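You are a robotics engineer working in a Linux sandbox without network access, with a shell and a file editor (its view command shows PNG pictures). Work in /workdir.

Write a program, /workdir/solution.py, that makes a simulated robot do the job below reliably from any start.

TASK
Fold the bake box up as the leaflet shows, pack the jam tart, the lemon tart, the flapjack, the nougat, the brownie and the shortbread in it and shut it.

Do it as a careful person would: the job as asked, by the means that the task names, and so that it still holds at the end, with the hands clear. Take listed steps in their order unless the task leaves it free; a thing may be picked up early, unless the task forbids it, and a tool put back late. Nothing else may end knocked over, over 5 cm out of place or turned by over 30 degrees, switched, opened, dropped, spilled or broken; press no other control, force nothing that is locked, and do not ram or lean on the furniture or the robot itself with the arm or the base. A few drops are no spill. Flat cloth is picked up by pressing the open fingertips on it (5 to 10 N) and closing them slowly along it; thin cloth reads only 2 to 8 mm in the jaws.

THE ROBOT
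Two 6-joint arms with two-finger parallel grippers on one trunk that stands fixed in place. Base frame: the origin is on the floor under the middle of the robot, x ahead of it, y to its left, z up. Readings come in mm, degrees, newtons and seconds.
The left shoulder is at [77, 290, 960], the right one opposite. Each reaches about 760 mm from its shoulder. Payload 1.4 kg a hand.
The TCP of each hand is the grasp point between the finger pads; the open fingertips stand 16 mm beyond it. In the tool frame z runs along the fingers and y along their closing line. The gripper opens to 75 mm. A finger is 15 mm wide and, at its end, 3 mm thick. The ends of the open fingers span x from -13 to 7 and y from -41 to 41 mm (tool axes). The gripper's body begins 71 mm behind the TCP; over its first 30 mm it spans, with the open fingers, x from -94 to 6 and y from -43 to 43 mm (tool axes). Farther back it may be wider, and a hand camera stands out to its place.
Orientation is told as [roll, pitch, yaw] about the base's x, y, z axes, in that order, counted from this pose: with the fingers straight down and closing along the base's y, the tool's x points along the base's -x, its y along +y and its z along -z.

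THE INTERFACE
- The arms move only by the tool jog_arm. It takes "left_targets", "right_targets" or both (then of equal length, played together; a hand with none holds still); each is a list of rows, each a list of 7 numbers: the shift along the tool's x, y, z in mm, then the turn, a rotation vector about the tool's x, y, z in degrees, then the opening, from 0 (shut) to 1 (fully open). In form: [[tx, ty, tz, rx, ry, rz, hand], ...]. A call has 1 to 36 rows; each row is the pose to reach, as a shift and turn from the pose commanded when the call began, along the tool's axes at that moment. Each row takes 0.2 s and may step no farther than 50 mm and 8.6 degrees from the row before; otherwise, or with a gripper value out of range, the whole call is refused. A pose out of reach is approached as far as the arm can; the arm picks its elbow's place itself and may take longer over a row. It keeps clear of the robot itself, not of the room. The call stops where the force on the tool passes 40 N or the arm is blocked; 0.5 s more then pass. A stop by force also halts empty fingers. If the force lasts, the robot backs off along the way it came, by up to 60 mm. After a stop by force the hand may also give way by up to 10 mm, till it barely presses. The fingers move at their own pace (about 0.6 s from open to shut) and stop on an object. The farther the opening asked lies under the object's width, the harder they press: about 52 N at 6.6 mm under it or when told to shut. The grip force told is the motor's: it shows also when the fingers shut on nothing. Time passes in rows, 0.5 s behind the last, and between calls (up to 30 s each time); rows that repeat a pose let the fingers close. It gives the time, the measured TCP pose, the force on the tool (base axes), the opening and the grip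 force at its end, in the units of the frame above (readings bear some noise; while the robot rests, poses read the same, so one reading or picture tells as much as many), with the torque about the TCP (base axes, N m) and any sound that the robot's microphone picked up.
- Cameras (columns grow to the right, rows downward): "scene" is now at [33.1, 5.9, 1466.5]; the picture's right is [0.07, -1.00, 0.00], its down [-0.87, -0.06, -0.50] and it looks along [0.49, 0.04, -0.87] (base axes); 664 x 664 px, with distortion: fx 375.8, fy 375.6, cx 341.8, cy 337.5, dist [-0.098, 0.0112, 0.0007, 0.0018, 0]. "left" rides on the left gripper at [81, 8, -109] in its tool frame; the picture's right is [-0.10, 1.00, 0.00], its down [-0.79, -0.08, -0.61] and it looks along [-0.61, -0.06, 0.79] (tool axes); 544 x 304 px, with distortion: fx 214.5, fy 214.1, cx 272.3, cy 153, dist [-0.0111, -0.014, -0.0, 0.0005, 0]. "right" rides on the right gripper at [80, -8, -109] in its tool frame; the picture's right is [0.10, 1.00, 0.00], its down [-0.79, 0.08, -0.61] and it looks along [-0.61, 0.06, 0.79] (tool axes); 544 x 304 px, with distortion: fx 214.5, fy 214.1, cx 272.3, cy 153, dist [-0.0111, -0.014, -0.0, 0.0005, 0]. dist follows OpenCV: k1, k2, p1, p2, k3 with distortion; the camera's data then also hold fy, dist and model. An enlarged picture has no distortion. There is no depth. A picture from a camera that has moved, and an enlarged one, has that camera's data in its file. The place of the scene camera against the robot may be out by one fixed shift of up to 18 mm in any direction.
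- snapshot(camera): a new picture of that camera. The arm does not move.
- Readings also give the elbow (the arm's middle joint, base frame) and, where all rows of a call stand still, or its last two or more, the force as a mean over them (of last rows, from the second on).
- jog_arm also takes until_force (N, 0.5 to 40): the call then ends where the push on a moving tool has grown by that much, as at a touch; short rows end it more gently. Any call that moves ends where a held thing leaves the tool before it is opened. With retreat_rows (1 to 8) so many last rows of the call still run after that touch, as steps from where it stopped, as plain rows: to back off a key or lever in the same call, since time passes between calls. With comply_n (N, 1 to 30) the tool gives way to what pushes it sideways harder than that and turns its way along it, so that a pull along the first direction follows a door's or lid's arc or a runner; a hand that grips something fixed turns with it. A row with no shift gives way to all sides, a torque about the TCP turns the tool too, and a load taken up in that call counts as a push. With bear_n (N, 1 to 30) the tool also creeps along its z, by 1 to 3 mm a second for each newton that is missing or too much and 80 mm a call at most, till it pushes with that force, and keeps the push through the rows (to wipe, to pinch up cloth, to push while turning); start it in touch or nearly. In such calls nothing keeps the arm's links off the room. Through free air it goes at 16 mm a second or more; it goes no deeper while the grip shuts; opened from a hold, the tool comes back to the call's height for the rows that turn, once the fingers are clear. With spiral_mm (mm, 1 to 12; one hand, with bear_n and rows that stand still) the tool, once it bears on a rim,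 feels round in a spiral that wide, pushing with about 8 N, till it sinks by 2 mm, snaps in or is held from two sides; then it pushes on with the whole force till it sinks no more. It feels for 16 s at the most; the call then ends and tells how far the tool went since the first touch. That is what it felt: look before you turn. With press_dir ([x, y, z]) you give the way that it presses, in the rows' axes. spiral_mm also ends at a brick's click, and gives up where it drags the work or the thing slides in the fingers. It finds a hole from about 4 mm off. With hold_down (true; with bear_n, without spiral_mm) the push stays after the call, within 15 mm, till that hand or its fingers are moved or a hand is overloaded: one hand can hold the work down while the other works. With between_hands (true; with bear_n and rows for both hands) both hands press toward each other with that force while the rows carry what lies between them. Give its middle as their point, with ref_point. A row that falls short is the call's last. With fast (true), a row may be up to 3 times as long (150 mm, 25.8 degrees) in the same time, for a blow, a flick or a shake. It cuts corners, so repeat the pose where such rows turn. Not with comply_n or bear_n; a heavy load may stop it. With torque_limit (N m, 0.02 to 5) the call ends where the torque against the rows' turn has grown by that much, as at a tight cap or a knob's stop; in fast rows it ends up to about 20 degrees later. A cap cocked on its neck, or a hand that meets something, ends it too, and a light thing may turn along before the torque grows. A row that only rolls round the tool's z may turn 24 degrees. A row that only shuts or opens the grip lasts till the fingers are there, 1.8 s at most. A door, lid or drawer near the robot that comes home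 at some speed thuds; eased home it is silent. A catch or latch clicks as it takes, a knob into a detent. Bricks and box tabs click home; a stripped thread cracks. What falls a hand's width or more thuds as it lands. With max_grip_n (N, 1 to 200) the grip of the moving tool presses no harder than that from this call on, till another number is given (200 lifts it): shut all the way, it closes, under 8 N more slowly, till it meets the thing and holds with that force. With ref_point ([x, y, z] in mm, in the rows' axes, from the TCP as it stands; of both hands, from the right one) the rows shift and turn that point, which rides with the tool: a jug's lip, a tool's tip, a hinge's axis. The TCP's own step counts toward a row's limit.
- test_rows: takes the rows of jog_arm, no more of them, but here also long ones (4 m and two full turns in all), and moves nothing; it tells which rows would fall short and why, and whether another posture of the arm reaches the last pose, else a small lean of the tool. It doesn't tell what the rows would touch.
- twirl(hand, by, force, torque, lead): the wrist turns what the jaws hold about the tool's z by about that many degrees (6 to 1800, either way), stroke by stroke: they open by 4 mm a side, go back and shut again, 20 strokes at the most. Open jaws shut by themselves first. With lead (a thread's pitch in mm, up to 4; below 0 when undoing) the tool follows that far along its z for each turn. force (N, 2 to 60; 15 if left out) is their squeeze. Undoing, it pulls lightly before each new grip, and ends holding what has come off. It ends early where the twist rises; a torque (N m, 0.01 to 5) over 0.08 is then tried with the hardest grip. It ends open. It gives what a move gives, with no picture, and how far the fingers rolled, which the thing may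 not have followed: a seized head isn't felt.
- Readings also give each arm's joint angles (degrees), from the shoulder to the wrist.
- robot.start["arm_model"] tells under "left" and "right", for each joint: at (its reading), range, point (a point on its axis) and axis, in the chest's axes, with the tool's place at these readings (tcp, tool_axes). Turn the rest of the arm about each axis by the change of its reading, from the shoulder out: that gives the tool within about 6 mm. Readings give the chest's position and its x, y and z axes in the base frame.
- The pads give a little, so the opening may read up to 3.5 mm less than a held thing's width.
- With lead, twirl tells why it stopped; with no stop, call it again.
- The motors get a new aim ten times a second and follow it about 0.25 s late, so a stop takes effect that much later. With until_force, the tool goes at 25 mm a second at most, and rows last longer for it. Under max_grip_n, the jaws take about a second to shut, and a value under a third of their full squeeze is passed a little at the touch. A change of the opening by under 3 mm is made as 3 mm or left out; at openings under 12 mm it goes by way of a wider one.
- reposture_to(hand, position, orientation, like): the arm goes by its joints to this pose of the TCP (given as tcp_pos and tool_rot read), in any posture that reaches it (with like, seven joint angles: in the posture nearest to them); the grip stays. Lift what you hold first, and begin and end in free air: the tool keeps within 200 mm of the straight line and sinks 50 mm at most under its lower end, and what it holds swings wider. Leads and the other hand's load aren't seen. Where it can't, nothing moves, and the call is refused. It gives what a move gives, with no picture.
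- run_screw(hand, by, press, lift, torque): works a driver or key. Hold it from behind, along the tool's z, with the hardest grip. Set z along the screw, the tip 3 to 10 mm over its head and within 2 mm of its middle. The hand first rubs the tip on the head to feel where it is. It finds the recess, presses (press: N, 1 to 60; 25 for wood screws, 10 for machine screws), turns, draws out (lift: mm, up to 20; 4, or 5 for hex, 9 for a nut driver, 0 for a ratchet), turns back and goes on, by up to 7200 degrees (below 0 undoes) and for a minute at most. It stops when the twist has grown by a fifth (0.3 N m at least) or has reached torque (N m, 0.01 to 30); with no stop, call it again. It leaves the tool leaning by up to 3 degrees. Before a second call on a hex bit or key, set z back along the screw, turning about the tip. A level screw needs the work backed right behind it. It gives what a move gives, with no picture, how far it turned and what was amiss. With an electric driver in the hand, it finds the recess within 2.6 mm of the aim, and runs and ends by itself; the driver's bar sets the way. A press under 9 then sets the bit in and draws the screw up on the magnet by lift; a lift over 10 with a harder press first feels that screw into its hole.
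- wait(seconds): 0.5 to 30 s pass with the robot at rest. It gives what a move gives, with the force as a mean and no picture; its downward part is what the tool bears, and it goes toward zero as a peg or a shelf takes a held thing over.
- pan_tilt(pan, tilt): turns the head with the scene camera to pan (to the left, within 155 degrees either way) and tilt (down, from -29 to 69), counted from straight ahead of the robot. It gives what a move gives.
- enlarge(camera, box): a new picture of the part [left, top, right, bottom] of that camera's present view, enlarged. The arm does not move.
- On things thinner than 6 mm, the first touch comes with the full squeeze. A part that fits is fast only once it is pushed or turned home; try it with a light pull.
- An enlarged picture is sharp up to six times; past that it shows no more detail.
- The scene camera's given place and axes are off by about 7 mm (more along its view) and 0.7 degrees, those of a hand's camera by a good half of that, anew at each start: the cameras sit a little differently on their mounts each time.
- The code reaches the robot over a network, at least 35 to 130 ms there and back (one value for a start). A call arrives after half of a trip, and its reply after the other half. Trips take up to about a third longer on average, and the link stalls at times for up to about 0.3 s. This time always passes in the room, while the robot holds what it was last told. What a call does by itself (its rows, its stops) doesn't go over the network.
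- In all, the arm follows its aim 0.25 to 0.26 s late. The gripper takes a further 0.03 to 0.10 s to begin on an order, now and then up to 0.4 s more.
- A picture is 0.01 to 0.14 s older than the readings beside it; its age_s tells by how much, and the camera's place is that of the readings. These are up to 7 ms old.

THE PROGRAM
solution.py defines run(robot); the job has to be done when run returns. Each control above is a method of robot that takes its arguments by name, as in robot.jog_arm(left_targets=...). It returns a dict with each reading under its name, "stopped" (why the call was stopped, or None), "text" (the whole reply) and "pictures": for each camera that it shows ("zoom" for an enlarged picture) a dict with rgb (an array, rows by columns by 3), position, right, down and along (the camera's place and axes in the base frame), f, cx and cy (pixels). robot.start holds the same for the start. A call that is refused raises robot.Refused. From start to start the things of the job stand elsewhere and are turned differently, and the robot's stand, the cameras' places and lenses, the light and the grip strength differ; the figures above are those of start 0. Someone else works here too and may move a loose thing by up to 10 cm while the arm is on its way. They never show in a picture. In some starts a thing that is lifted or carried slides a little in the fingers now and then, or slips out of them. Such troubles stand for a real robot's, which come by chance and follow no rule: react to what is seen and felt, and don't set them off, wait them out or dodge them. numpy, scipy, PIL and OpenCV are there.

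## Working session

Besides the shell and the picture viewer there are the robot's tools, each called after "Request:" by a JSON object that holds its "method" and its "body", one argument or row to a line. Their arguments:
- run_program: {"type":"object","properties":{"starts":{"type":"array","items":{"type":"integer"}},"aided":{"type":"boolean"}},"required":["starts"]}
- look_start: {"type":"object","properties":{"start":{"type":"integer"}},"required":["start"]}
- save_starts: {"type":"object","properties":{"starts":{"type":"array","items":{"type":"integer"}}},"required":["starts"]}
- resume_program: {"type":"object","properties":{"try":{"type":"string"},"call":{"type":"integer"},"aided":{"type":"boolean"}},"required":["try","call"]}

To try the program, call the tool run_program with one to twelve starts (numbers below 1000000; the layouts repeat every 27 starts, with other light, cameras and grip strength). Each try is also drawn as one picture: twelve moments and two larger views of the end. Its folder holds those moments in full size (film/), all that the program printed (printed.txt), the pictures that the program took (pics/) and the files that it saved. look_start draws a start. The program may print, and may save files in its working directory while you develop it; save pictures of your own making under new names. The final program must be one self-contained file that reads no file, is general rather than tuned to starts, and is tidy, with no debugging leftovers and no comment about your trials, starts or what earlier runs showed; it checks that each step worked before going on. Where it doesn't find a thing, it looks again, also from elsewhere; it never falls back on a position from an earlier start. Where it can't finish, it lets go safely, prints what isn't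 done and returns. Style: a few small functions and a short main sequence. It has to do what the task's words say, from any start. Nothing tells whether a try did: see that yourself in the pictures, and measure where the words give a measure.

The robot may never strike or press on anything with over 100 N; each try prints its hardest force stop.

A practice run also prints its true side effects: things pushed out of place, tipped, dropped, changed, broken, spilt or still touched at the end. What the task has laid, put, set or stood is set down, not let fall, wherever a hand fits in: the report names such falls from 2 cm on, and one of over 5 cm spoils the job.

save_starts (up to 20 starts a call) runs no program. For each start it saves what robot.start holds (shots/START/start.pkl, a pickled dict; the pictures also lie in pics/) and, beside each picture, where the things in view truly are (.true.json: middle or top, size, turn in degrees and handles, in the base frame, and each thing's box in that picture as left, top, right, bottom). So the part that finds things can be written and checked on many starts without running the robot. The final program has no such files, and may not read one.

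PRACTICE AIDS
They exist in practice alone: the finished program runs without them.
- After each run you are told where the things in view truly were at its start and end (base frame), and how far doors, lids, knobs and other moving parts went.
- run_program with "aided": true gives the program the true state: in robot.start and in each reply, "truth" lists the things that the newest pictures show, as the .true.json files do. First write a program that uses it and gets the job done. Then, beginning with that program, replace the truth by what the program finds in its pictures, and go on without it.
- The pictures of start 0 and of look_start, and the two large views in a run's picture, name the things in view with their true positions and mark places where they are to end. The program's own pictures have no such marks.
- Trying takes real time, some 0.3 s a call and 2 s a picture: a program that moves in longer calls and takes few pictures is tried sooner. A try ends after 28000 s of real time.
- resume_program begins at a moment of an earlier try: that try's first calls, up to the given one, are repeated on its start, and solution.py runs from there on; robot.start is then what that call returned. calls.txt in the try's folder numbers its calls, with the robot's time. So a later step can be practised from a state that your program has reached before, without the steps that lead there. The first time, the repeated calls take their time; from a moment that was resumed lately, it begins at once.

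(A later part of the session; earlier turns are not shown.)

View /workdir/my/v.jpg

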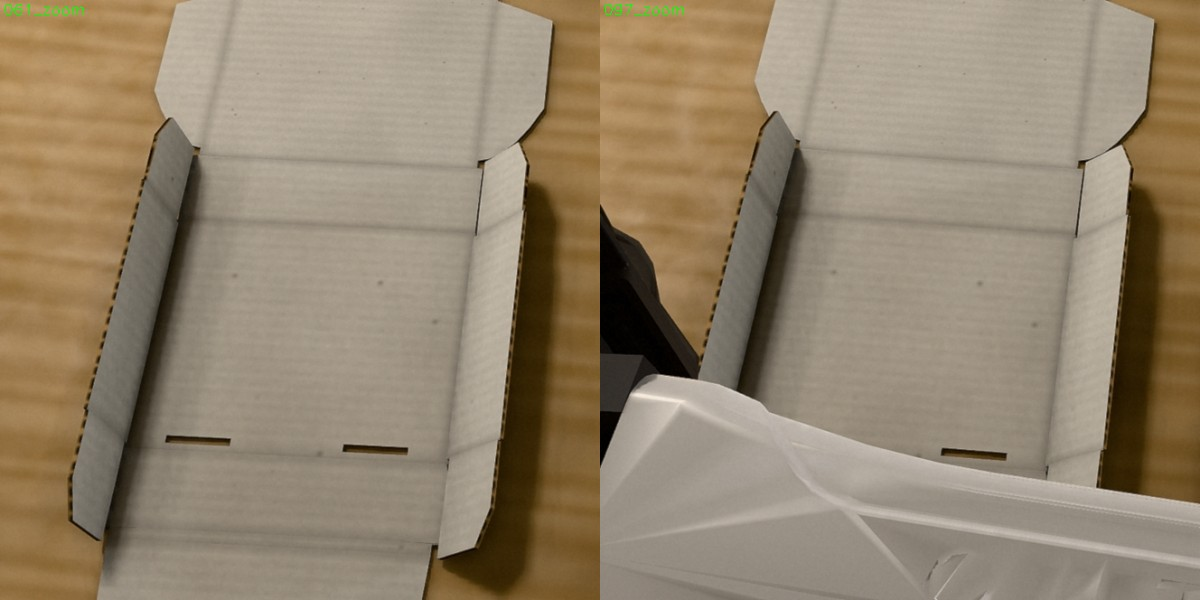

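```bash
cd /workdir; python - <<'E'
import cv2,glob,numpy as np
fs=sorted(glob.glob('runs/024_start18/film/*.png'))[4:]
ims=[]
for f in fs:
    im=cv2.imread(f); h,w=im.shape[:2]; im=im[int(h*.1):int(h*.75),int(w*.18):int(w*.75)]; im=cv2.resize(im,(480,int(480*im.shape[0]/im.shape[1]))); cv2.putText(im,f[-11:-4],(3,14),0,.5,(0,255,0),1); ims.append(im)
cv2.imwrite('my/v.jpg',np.vstack([np.hstack(ims[:4]),np.hstack(ims[4:8])]))
E
sed -n 38,56p runs/024_start18/calls.txt | tr '\n' ';'
```

```text
38 119.7 s jog_arm;39 129.2 s wait;40 132.5 s jog_arm;41 137.1 s jog_arm;42 137.1 s snapshot;43 137.3 s enlarge;44 144.2 s jog_arm;45 145.0 s jog_arm;46 148.7 s jog_arm;47 153.9 s jog_arm;48 162.5 s wait;49 165.7 s jog_arm;50 168.3 s jog_arm;51 169.3 s jog_arm;52 177.9 s wait;53 178.9 s jog_arm;54 179.7 s jog_arm;55 180.5 s jog_arm;56 181.3 s jog_arm;
```

View /workdir/my/v.jpg

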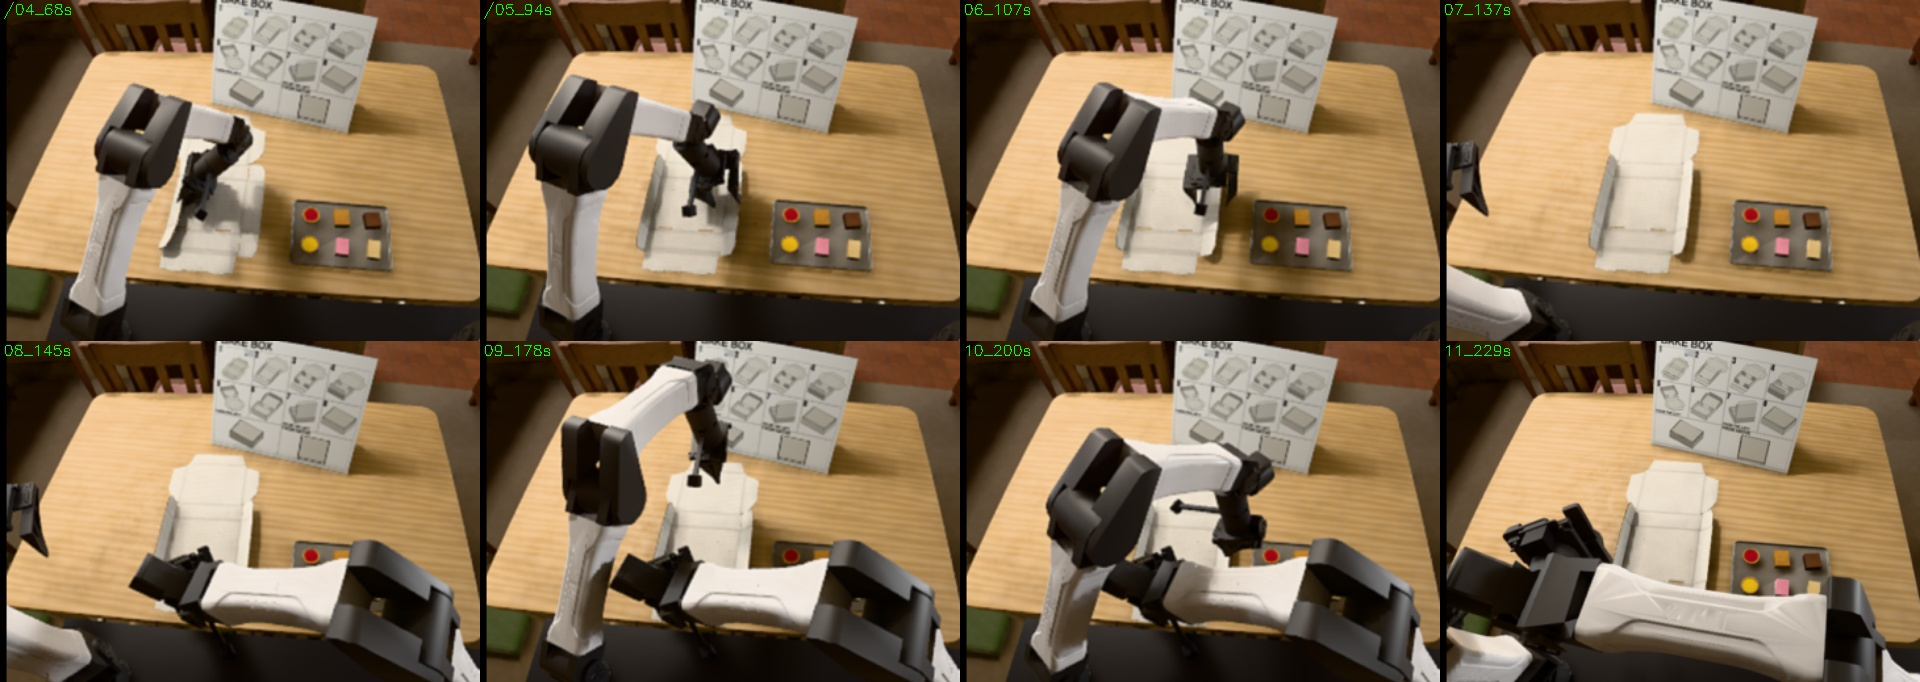

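```bash
cd /workdir && ls && wc -l src/* *.py && cat src/a_arm.py
```

```text
__pycache__
core.py
dev.py
lib.py
mk.sh
mont.py
my
pics
runs
shots
solution.py
src
start0
vis.py
  221 src/a_arm.py
   73 src/b_box.py
  139 src/e_fold.py
  433 core.py
   22 dev.py
  376 lib.py
   25 mont.py
   22 solution.py
   68 vis.py
 1379 total
import cv2
import numpy as np
from scipy.ndimage import gaussian_filter, map_coordinates
from scipy.optimize import least_squares
from scipy.spatial.distance import cdist
from scipy.spatial.transform import Rotation

# Lengths are in mm, angles in degrees, forces in newtons.
HANDS = ('left', 'right')
SHOULDER = {'left': np.array([60, 300, 960.0]), 'right': np.array([60, -300, 960.0])}
LIMITS = np.array([[-140, -88, 14, -88, -88, -118], [140, 118, 175, 88, 88, 118]])
STIFFNESS = np.array([80, 80, 80, 10, 10, 10]) * 1000.0
DOWN = np.diag([-1.0, 1.0, -1.0])
X, Y, UP = np.eye(3)
TIP = np.array([-2, 0, 15.5])
TABLE, CARD = 740.0, 2.8


class Trouble(Exception):
    """The job cannot go on."""


def other(hand):
    return HANDS[hand == 'left']


def unit(v):
    return v / np.linalg.norm(v, axis=-1, keepdims=True)


def turn(axis, angle):
    """The rotation matrices about an axis, for one angle or an array of them."""
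    x, y, z = axis
    K = np.array([[0, -z, y], [z, 0, -x], [-y, x, 0]]) / np.sqrt(x * x + y * y + z * z)
    a = np.radians(angle)[..., None, None]
    return np.eye(3) + np.sin(a) * K + (1 - np.cos(a)) * (K @ K)


def spun(vector):
    return Rotation.from_rotvec(vector, degrees=True).as_matrix()


def spin_of(R):
    return Rotation.from_matrix(R).as_rotvec(degrees=True)


def polar(a, b, angle):
    return a * np.cos(np.radians(angle)) + b * np.sin(np.radians(angle))


def aim(azimuth, tilt, roll):
    """The fingers point down, lean by tilt toward azimuth, and are rolled about themselves."""
    return turn(UP, azimuth) @ turn(-Y, tilt) @ turn(UP, roll) @ DOWN


def chain(hand, q):
    """The joints' places and axes, the TCP and the tool's axes at these joint angles."""
    p, R, points, axes = SHOULDER[hand], np.eye(3), [], []
    for axis, angle, link in zip((UP, Y, Y, Y, UP, X), q - [0, 0, 90, 0, 0, 0],
                                 ((20, 0, 0), (0, 0, 264), (245, 0, 60), (74, 0, 0), (0, 0, 0), (166.3, 0, -44))):
        points.append(p)
        axes.append(R @ axis)
        R = R @ turn(axis, angle)
        p = p + R @ link
    return np.array(points), np.array(axes), p, R @ turn(Y, 90)


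def forward(hand, q):
    return chain(hand, q)[2:]


def inverse(hand, p, R):
    """The joint angles of tool poses, and how many degrees each pose keeps from the nearest limit."""
    w = p - 166.3 * R[..., 2] - 44 * R[..., 0] - SHOULDER[hand]
    azimuth = np.degrees(np.arctan2(w[..., 1], w[..., 0]))
    R = turn(UP, -azimuth) @ R
    yaw = np.degrees(np.arcsin(np.clip(R[..., 1, 2], -1, 1)))
    pitch = np.arctan2(-R[..., 0, 2], -R[..., 2, 2]) + np.pi / 2
    r, h = np.hypot(w[..., 0], w[..., 1]) - 20 - 74 * np.cos(pitch), w[..., 2] + 74 * np.sin(pitch)
    d, a, b = np.hypot(r, h), 264.0, 252.2
    shoulder = 90 - np.degrees(np.arctan2(h, r) + np.arccos(np.clip((a * a + d * d - b * b) / (2 * a * d), -1, 1)))
    elbow = 193.76 - np.degrees(np.arccos(np.clip((a * a + b * b - d * d) / (2 * a * b), -1, 1)))
    pitch = np.degrees(pitch)
    M = np.swapaxes(turn(Y, pitch) @ turn(UP, yaw) @ turn(Y, 90), -1, -2) @ R
    roll = np.degrees(np.arctan2(M[..., 1, 0], M[..., 0, 0]))
    q = np.stack([azimuth, shoulder, elbow, pitch - shoulder - elbow + 90, yaw, roll], -1)
    return q, np.minimum(np.minimum(q - LIMITS[0], LIMITS[1] - q).min(-1), a + b - d)


class Pose:
    """A hand's true pose and opening, with the force that it is to exert at a point."""

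    def __init__(self, point, R, gap, force=(0, 0, 0), tool_point=TIP):
        self.point, self.R, self.gap, self.force = np.array(point, float), R, gap, np.array(force, float)
        self.p = self.point - R @ tool_point

    def shifted(self, by, gap=None):
        return Pose(self.p + self.R @ TIP + by, self.R, self.gap if gap is None else gap)

    def finger(self, sign):
        return self.p + self.R @ (TIP + sign * self.gap / 2 * Y)

    def hull(self):
        """Points all over the hand and its camera."""
        return (HAND + self.gap / 2 * np.outer(FINGER_SIDE, Y)) @ self.R.T + self.p


def hand_shape():
    """Points on the shut hand in the tool's axes, and the way each goes as it opens."""
    points = []
    for z, x0, thick in ((15.5, -8, 3.5), (5, -15, 5), (-5, -22, 7), (-17, -31, 10), (-30, -42, 14), (-42, -52, 19), (-55, -68, 25)):
        points += [(x, s * y, z, s) for x in np.linspace(x0, 5, 2 - x0 // 20) for s in (-1, 1) for y in (0, thick)]
    points += [(x, y, z, 0) for x in np.linspace(-94, 6, 5) for y in np.linspace(-55, 55, 5) for z in (-72, -100)]
    points += [(-44 + 32 * np.cos(a), 32 * np.sin(a), z, 0) for a in np.arange(6) * np.pi / 3 for z in (-130, -160, -190)]
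    points += [(88 + x, y, -118 + z, 0) for x in (-17, 17) for y in (-22, 22) for z in (-17, 17)]
    points += [(x, 0, -149 + 0.3 * x, 0) for x in (10, 40)]
    return np.array(points)[:, :3], np.array(points)[:, 3]


HAND, FINGER_SIDE = hand_shape()


def arm_balls(hand, poses):
    """Balls (x, y, z, radius) that cover the arm and its hand in these poses."""
    balls = []
    for pose in poses:
        joints = chain(hand, inverse(hand, pose.p, pose.R)[0])[0]
        line = np.vstack([np.linspace(joints[1], joints[2], 5), np.linspace(joints[2], joints[3], 6), joints[4]])
        balls += [np.c_[line, np.full(len(line), 50)], np.c_[pose.hull(), np.full(len(HAND), 3)]]
    return np.vstack(balls)


def clearance(a, b):
    return (cdist(a[:, :3], b[:, :3]) - a[:, 3:] - b[:, 3]).min()


def reach(hand, poses):
    return inverse(hand, np.array([x.p for x in poses]), np.array([x.R for x in poses]))[1].min()


class Arms:
    """Moves the hands by true poses: it allows for the joints' zero errors and for their give under load."""

    def __init__(self, robot):
        self.robot, self.reply = robot, robot.start
        self.zero = {h: np.zeros(6) for h in HANDS}
        self.told = {h: (*self.read(h), self.gap(h)) for h in HANDS}

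    def read(self, hand):
        R = Rotation.from_euler('xyz', self.reply[hand + '_tool_rot'], degrees=True).as_matrix() @ DOWN
        return np.array(self.reply[hand + '_tcp_pos'], float), R

    def gap(self, hand):
        return self.reply[hand + '_finger_gap']

    def joints(self, hand):
        return inverse(hand, *self.read(hand))[0] + self.zero[hand]

    def pose(self, hand):
        p, R = forward(hand, self.joints(hand))
        return Pose(p + R @ TIP, R, self.gap(hand))

    def command(self, hand, pose):
        q = inverse(hand, pose.p, pose.R)[0]
        points, axes = chain(hand, q)[:2]
        give = np.degrees(np.cross(axes, pose.point - points) @ pose.force / STIFFNESS)
        return (*forward(hand, q + give - self.zero[hand]), pose.gap)

    def move(self, hand, way, step=30.0, **options):
        """Goes through these poses, by at most step mm in a row."""
        rows, (p0, R0, g0) = [], self.told[hand]
        for p1, R1, g1 in (self.command(hand, pose) for pose in way):
            spin = spin_of(R0.T @ R1)
            n = int(max(np.linalg.norm(p1 - p0) / step, np.linalg.norm(spin) / min(8, step))) + 1
            rows += [(p0 + t * (p1 - p0), R0 @ spun(t * spin), g0 + t * (g1 - g0)) for t in np.arange(1, n + 1) / n]
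            p0, R0, g0 = p1, R1, g1
        for part in np.array_split(np.arange(len(rows)), (len(rows) + 35) // 36):
            p0, R0, _ = self.told[hand]
            targets = [[*map(float, R0.T @ (p - p0)), *map(float, spin_of(R0.T @ R)), float(np.clip(g / 75, 0, 1))]
                       for p, R, g in (rows[i] for i in part)]
            self.reply = self.robot.jog_arm(**{hand + '_targets': targets}, **options)
            if self.reply['stopped']:
                print('stopped:', self.reply['stopped'])
                self.told[hand] = (*self.read(hand), self.gap(hand))
                return False
            self.told[hand] = rows[part[-1]]
        return True

    def way_to(self, hand, goal, height=130):
        """The poses that lead up, across by the joints, and down to the goal."""
        def above(pose):
            high = pose.shifted(max(0, TABLE + height - pose.point[2]) * UP)
            home = unit((SHOULDER[hand] - high.p) * [1, 1, 0])
            for _ in range(15):
                if inverse(hand, high.p, high.R)[1] < 4 and np.linalg.norm(high.p - SHOULDER[hand]) > 400:
                    high = high.shifted(10 * home)
            return high
        here = self.pose(hand)
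        here.gap = self.told[hand][2]
        a, b = above(here), above(goal)
        qa, qb = inverse(hand, a.p, a.R)[0], inverse(hand, b.p, b.R)[0]
        way = [here.shifted(min(60, a.p[2] - here.p[2]) * UP), a]
        for t in np.linspace(0, 1, int(np.abs(qa - qb).max() / 7) + 2)[1:]:
            p, R = forward(hand, qa + t * (qb - qa))
            tip = p + R @ TIP
            way.append(Pose(tip + max(0, min(a.point[2], b.point[2]) - tip[2]) * UP, R, goal.gap))
        return way + [goal.shifted(min(60, b.p[2] - goal.p[2]) * UP), goal]

    def travel(self, hand, goal, height=130):
        return self.move(hand, self.way_to(hand, goal, height), 45)

    def park(self, *hands):
        for hand in hands:
            self.travel(hand, PARKED[hand])

    def wait(self, seconds):
        self.reply = self.robot.wait(seconds=seconds)


PARKED = {'left': Pose([230, 470, 975], aim(20, 0, 0), 75), 'right': Pose([230, -400, 975], aim(-15, 0, 0), 75)}
```

```bash
cd /workdir && cat src/b_box.py src/e_fold.py dev.py solution.py mk.sh
```

```text
def mirrored(points):
    return points + [(-u, v) for u, v in points[::-1]]


def die_line():
    """The panels of the flat blank (u to its right, v toward its lid): parent, point on the crease, way out, outline."""
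    panels = {
        'base': (None, (0, 0), (0, 0), mirrored([(91.5, -76.5), (91.5, 76.5)])),
        'front wall': ('base', (0, -76.5), (0, -1), mirrored([(91.5, -123.7), (91.5, -76.5)])),
        'wall top': ('front wall', (0, -123.7), (0, -1), mirrored([(87.5, -130.4), (87.5, -123.7)])),
        'inner wall': ('wall top', (0, -130.4), (0, -1),
                       mirrored([(32, -174.3), (35, -177.5), (64, -177.5), (67, -174.3), (85, -174.3), (87.5, -130.4)])),
        'back wall': ('base', (0, 76.5), (0, 1), mirrored([(91.5, 76.5), (91.5, 123.7)])),
        'lid': ('back wall', (0, 123.7), (0, 1), mirrored([(88, 123.7), (88, 267)])),
        'lid flap': ('lid', (0, 267), (0, 1), mirrored([(81, 267), (72, 305)]))}
    for side, s in (('left', -1), ('right', 1)):
        for name, parent, at, out, outline in (
                ('side', 'base', (91.5, 0), (1, 0), [(91.5, -73.3), (138.7, -73.3), (138.7, 73.3), (91.5, 73.3)]),
                ('front ear', side + ' side', (115.7, -73.3), (0, -1),
                 [(94.5, -132), (126, -132), (137, -111), (137, -73.3), (94.5, -73.3)]),
                ('back ear', side + ' side', (115.7, 73.3), (0, 1),
                 [(94.5, 73.3), (137, 73.3), (137, 107), (127, 126.5), (94.5, 126.5)]),
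                ('lid wing', 'lid', (88, 195), (1, 0),
                 [(88, 128), (95, 130), (103, 135), (115, 151), (126, 172), (126, 245), (88, 260)])):
            panels[side + ' ' + name] = (parent, (s * at[0], at[1]), (s * out[0], out[1]), [(s * u, v) for u, v in outline[::s]])
    return {name: (parent, np.array([*at, 0.0]), np.array([*out, 0.0]), np.array(outline, float))
            for name, (parent, at, out, outline) in panels.items()}


PANELS = die_line()


class Box:
    """The blank's place (x, y, yaw) on the table and the angle of each crease."""

    def __init__(self, place, angles=None):
        self.place = np.array(place, float)
        self.angles = {name: 0.0 for name in PANELS} | (angles or {})

    def but(self, angles=None, place=None):
        return Box(self.place if place is None else place, self.angles | (angles or {}))

    def frame(self, name):
        parent, at, out, _ = PANELS[name]
        if parent is None:
            return turn(UP, self.place[2]), np.array([*self.place[:2], TABLE + CARD / 2])
        R, t = self.frame(parent)
        fold = turn((out[1], -out[0], 0), self.angles[name])
        return R @ fold, t + R @ (at - fold @ at)

    def at(self, u, v, height=0.0):
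        """The point so high over the table at these coordinates of the base."""
        R, t = self.frame('base')
        return t + R @ [u, v, height - CARD / 2]

    def crease(self, name):
        """A crease's middle, the way its flap points when unfolded, and the way it folds."""
        parent, at, out, _ = PANELS[name]
        R, t = self.frame(parent)
        return t + R @ at, R @ out, R[:, 2]

    def balls(self):
        """Small balls along all edges that stand up from the table."""
        points = []
        for name, (_, _, _, outline) in PANELS.items():
            R, t = self.frame(name)
            corners = outline @ R[:, :2].T + t
            for a, b in zip(corners, np.roll(corners, 1, 0)):
                points += list(np.linspace(a, b, 2 + int(np.linalg.norm(a - b) / 12)))
        points = np.array([p for p in points if p[2] > TABLE + 10] + [[0, 0, 0]])
        return np.c_[points, np.full(len(points), 2)]


class Jaws:
    """Poses of a hand that closes along the level direction out; tilt raises the outer finger."""

    def __init__(self, out, sign, lean):
        self.out, self.sign, self.across = out, sign, np.cross(out, UP)
        self.level = turn(out, lean) @ np.column_stack([-sign * self.across, sign * out, -UP])

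    def __call__(self, point, tilt, gap, force=(0, 0, 0), finger=-1, squeeze=0.0, share=0.0):
        """The inner (-1) or outer (1) fingertip at the point; share moves the force toward the other one."""
        pose = Pose(point, turn(self.across, tilt) @ self.level, gap - squeeze, force, TIP + finger * self.sign * gap / 2 * Y)
        pose.point = pose.point - finger * share * gap * self.out
        return pose


def best_jaws(hand, out, poses_of):
    options = [(Jaws(out, sign, lean), lean) for sign in (1, -1) for lean in range(-20, 21, 5)]
    return max(options, key=lambda o: min(reach(hand, poses_of(o[0])), 22) - 0.6 * abs(o[1]))[0]


def nip_stroke(arms, hand, jaws, crease, length, rest, top):
    """One fingertip pins the card down while the other nips the flap's edge and lifts it; tells if it held."""
    out, press = jaws.out, -28 * UP
    span, height = polar(X, Y, rest)[:2] * length
    spot = crease - min(69 - span, 32) * out + CARD / 2 * UP
    width = span + (crease - spot) @ out
    arms.move(hand, [jaws(spot + 4 * UP, -2.5, 75), jaws(spot, -2.5, 75, press, share=0.3)], 10)
    arms.move(hand, [jaws(spot, -2.5, width, press, squeeze=13, share=0.3)] * 5, max_grip_n=12)
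    if arms.gap(hand) < width - 11:
        return None
    depth = arms.gap(hand) - span
    crease += ((arms.pose(hand).finger(jaws.sign) - crease) @ out - span) * out

    def chord(tilt):
        run, rise = polar(X, Y, tilt)[:2] * depth
        return run + np.sqrt(max(length ** 2 - (rise + height) ** 2, 400))
    steps = [(-2.5, 0.2), (-2.5, 0.1), (-2, 0), (-1, 0), (0, 0), (1, 0), (2.5, 0)] if rest < 8 else [(-1, 0.1), (1, 0)]
    steps += [(tilt, 0) for tilt in np.r_[np.arange(4, top, 3.5), [top] * 7]]
    arms.move(hand, [jaws(spot, tilt, chord(tilt), press, squeeze=8, share=share) for tilt, share in steps])
    held = arms.gap(hand) > chord(top) - 6.5
    rep(arms, Box([0, 0, 0]), '  stroke depth %.1f chord %.1f held %d' % (depth, chord(top), held), *WATCH, h=hand)
    arms.move(hand, [jaws(spot, top / 2, min(75, chord(top) + 10), press / 2), jaws(spot, 0, 75, press / 4),
                     jaws(spot + 4 * UP, -2.5, 75)], 12)
    return held


WATCH = []


def raise_flap(arms, hand, jaws, crease, length, rest):
    """Lifts a flap stroke by stroke until the outer finger can get behind it."""
    arms.travel(hand, jaws(crease - 22 * jaws.out + 18 * UP, -2.5, 75))
    for _ in range(5):
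        if rest > 33:
            break
        held = nip_stroke(arms, hand, jaws, crease, length, rest, 24 if rest < 8 else 34)
        if held is None:
            break
        if held:
            rest = 15 if rest < 8 else 38


def overfold(arms, hand, jaws, crease, depth, tilt, peak):
    """Folds a raised flap far past upright and holds it there, as the card springs back by almost half."""
    spot, press = crease - depth * jaws.out + CARD / 2 * UP, -22 * UP
    gap = (depth * np.sin(np.radians(peak)) + CARD) / np.cos(np.radians(peak - 90 - tilt))
    way = [jaws(spot + 4 * UP, 0, 75), jaws(spot, 0, 75, press)]
    way += [jaws(spot, t, g, press) for t, g in zip(np.linspace(0, 12, 8), np.linspace(75, depth + 12, 8))]
    way += [jaws(spot, t, g, press, squeeze=3) for t, g in zip(np.linspace(12, tilt, 10), np.linspace(depth + 12, gap, 10))]
    arms.move(hand, way + way[-1:] * 2, 10, max_grip_n=14)
    arms.wait(9)
    rep(arms, Box([0, 0, 0]), '  over gap %.1f' % gap, *WATCH, h=hand)
    arms.move(hand, [jaws(spot, tilt, gap + 15, press / 2), jaws(spot, tilt / 2, 65, press / 3), jaws(spot + 6 * UP, 5, 65),
                     jaws(spot + 55 * UP, 5, 65)], 14)


def pin(arms, hand, box, spots, worker_way):
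    """Presses the card down with both fingertips at one of the spots, clear of the other arm's way."""
    busy, walls, options = arm_balls(other(hand), worker_way), box.balls(), []
    for rank, spot in enumerate(spots):
        for azimuth in range(0, 360, 20):
            for lean in (-40, -25, -10, 10, 25):
                pose = Jaws(polar(X, Y, azimuth), 1, lean)(spot, 0, 50, -16 * UP, finger=0)
                margin = reach(hand, [pose])
                if margin > 10:
                    balls = arm_balls(hand, [pose])
                    options.append((min(margin, 20) + min(clearance(balls, busy), 60) + 2 * min(clearance(balls, walls), 15)
                                    - 0.1 * abs(lean) - 2 * rank, margin, clearance(balls, busy), clearance(balls, walls), rank, lean, pose))
    best = max(options, key=lambda o: o[0])
    print('  pin', hand, np.round(best[1:-1]))
    pose = best[-1]
    arms.travel(hand, pose.shifted(20 * UP))
    arms.move(hand, [pose.shifted(0 * UP), pose], 10)
    return pose


def unpin(arms, hand, pose):
    arms.move(hand, [pose.shifted(0 * UP), pose.shifted(30 * UP)], 12)
    arms.park(hand)


def ear_way(box, name, R, peak):
    """The shut fingers' way round an ear's crease, just touching the ear."""
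    crease, out, inward = box.crease(name)
    along = np.cross(out, inward)
    crease = crease + along * (TABLE + 12 - crease[2]) / along[2]
    finger = (HAND - TIP) @ R.T
    finger = finger[finger[:, 2] < 40]
    way = []
    for angle in np.linspace(min(box.angles[name] - 20, 60), peak, 16):
        ray, push = polar(out, inward, angle), polar(out, inward, angle + 90)
        tip = crease + 38 * ray - (np.max(finger @ push) + CARD / 2) * push
        way.append(Pose([*tip[:2], TABLE + 13], R, 0, push * np.clip(angle / 100, 0, 1.3)))
    return way


def plan_ear(hand, box, name, peak):
    out = box.crease(name)[1]
    toward = np.degrees(np.arctan2(out[1], out[0]))
    options = []
    for roll in (-30, 0, 30):
        for azimuth, tilt in [(0, 0)] + [(a, t) for a in range(0, 360, 45) for t in (12, 24)]:
            way = ear_way(box, name, aim(azimuth, tilt, toward + roll - azimuth), peak)
            late = way[-1]
            finger = late.hull()[late.hull()[:, 2] < TABLE + 50]
            overhang = np.max((finger - late.point) @ unit(late.force))
            options.append((min(reach(hand, way[::5]), 20) - 0.25 * tilt - 0.5 * overhang - 0.05 * abs(roll), reach(hand, way[::5]), roll, azimuth, tilt, overhang, way))
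    best = max(options, key=lambda o: o[0])
    print('  ear', hand, np.round(best[1:-1]))
    return best[-1]


def fold_ear(arms, hand, way):
    arms.travel(hand, way[0])
    arms.move(hand, way + way[-1:] * 2, 10)
    arms.wait(8)
    rep(arms, Box([0, 0, 0]), '  over', *WATCH)
    arms.move(hand, [pose.shifted(0 * UP) for pose in way[:6:-1]] + [way[7].shifted(45 * UP)], 14)

from core import *
np.set_printoptions(precision=1, suppress=True, linewidth=200)
ZERO={18:{'left':[-0.6,0.6,-0.6,0.7,0.8,4.5],'right':[0.75,-0.9,1.65,-2.4,-0.75,0.35]}}
def truth(r): return {t['name']: t for t in r.get('truth', [])}
def tangles(r): return {n[9:]: t['now'] for n, t in truth(r).items() if 'now' in t}
def upd(A,box):
    t=truth(A.reply)
    if 'bake box' in t: box.place[:]=[*t['bake box']['centre'][:2],t['bake box']['yaw']]
    box.angles.update(tangles(A.reply))
def rep(A,box,tag,*names,h=None):
    upd(A,box); an=tangles(A.reply); snd={k:v for k,v in A.reply.items() if 'sound' in k or 'hear' in k}
    print(tag,box.place if not tag.startswith('  ') else '',[an.get(n) for n in names],'' if h is None else 'gap %.1f f %.1f F %s'%(A.gap(h),A.reply[h+'_finger_force'],np.array(A.reply[h+'_force'])),snd or '',flush=True)
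def begin(robot,layout=18):
    if 'left_tcp_pos' not in robot.start: robot.start=robot.wait(seconds=.5)
    A=Arms(robot); A.zero={h:np.array(ZERO[layout][h]) for h in HANDS}; box=Box([0,0,0]); upd(A,box)
    return A,box
def look(robot,box,u=0,v=0,r=170):
    sc=robot.snapshot(camera='scene')['pictures']['scene'] if not hasattr(look,'sc') else look.sc
    look.sc=sc
    import lib
    return lib.zoom(robot,sc,box.at(u,v,20),r)
import core; core.rep=rep
import sys; sys.path.insert(0,'/workdir')
from dev import *
def side(A,box,name,h):
    WATCH[:]=[name]; upd(A,box)
    H,o,n=box.crease(name)
    J=best_jaws(h,o,lambda j:[j(H-22*o,-3,75),j(H-30*o,40,25)])
    raise_flap(A,h,J,H,47.2,box.angles[name]); rep(A,box,'raised',name)
    overfold(A,h,J,H,30,40,138); rep(A,box,'rest',name,name[:-4]+'front ear')
def ears(A,box,end,h,spots):
    names=['left %s ear'%end,'right %s ear'%end]; upd(A,box)
    ways=[plan_ear(h,box,n,148) for n in names]
    held=pin(A,other(h),box,spots,[p for w in ways for p in w[::5]])
    for n,w in zip(names,ways):
        WATCH[:]=[n,n.split()[0]+' side']; fold_ear(A,h,w); rep(A,box,'rest',*WATCH)
    A.park(h); unpin(A,other(h),held)
def run(robot):
    A,box=begin(robot)
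    side(A,box,'left side','left'); side(A,box,'right side','left'); A.park('left')
    look(robot,box)
    ears(A,box,'back','left',[box.at(u,v,CARD) for v in (-110,-145) for u in (0,40)])
    ears(A,box,'front','left',[box.at(u,v,CARD) for v in (100,50,140) for u in (0,40)])
    rep(A,box,'end',*[n for n in PANELS if 'ear' in n or 'side' in n]); look(robot,box)
#!/bin/bash
cd /workdir; cat src/[a-y]_*.py > core.py
```

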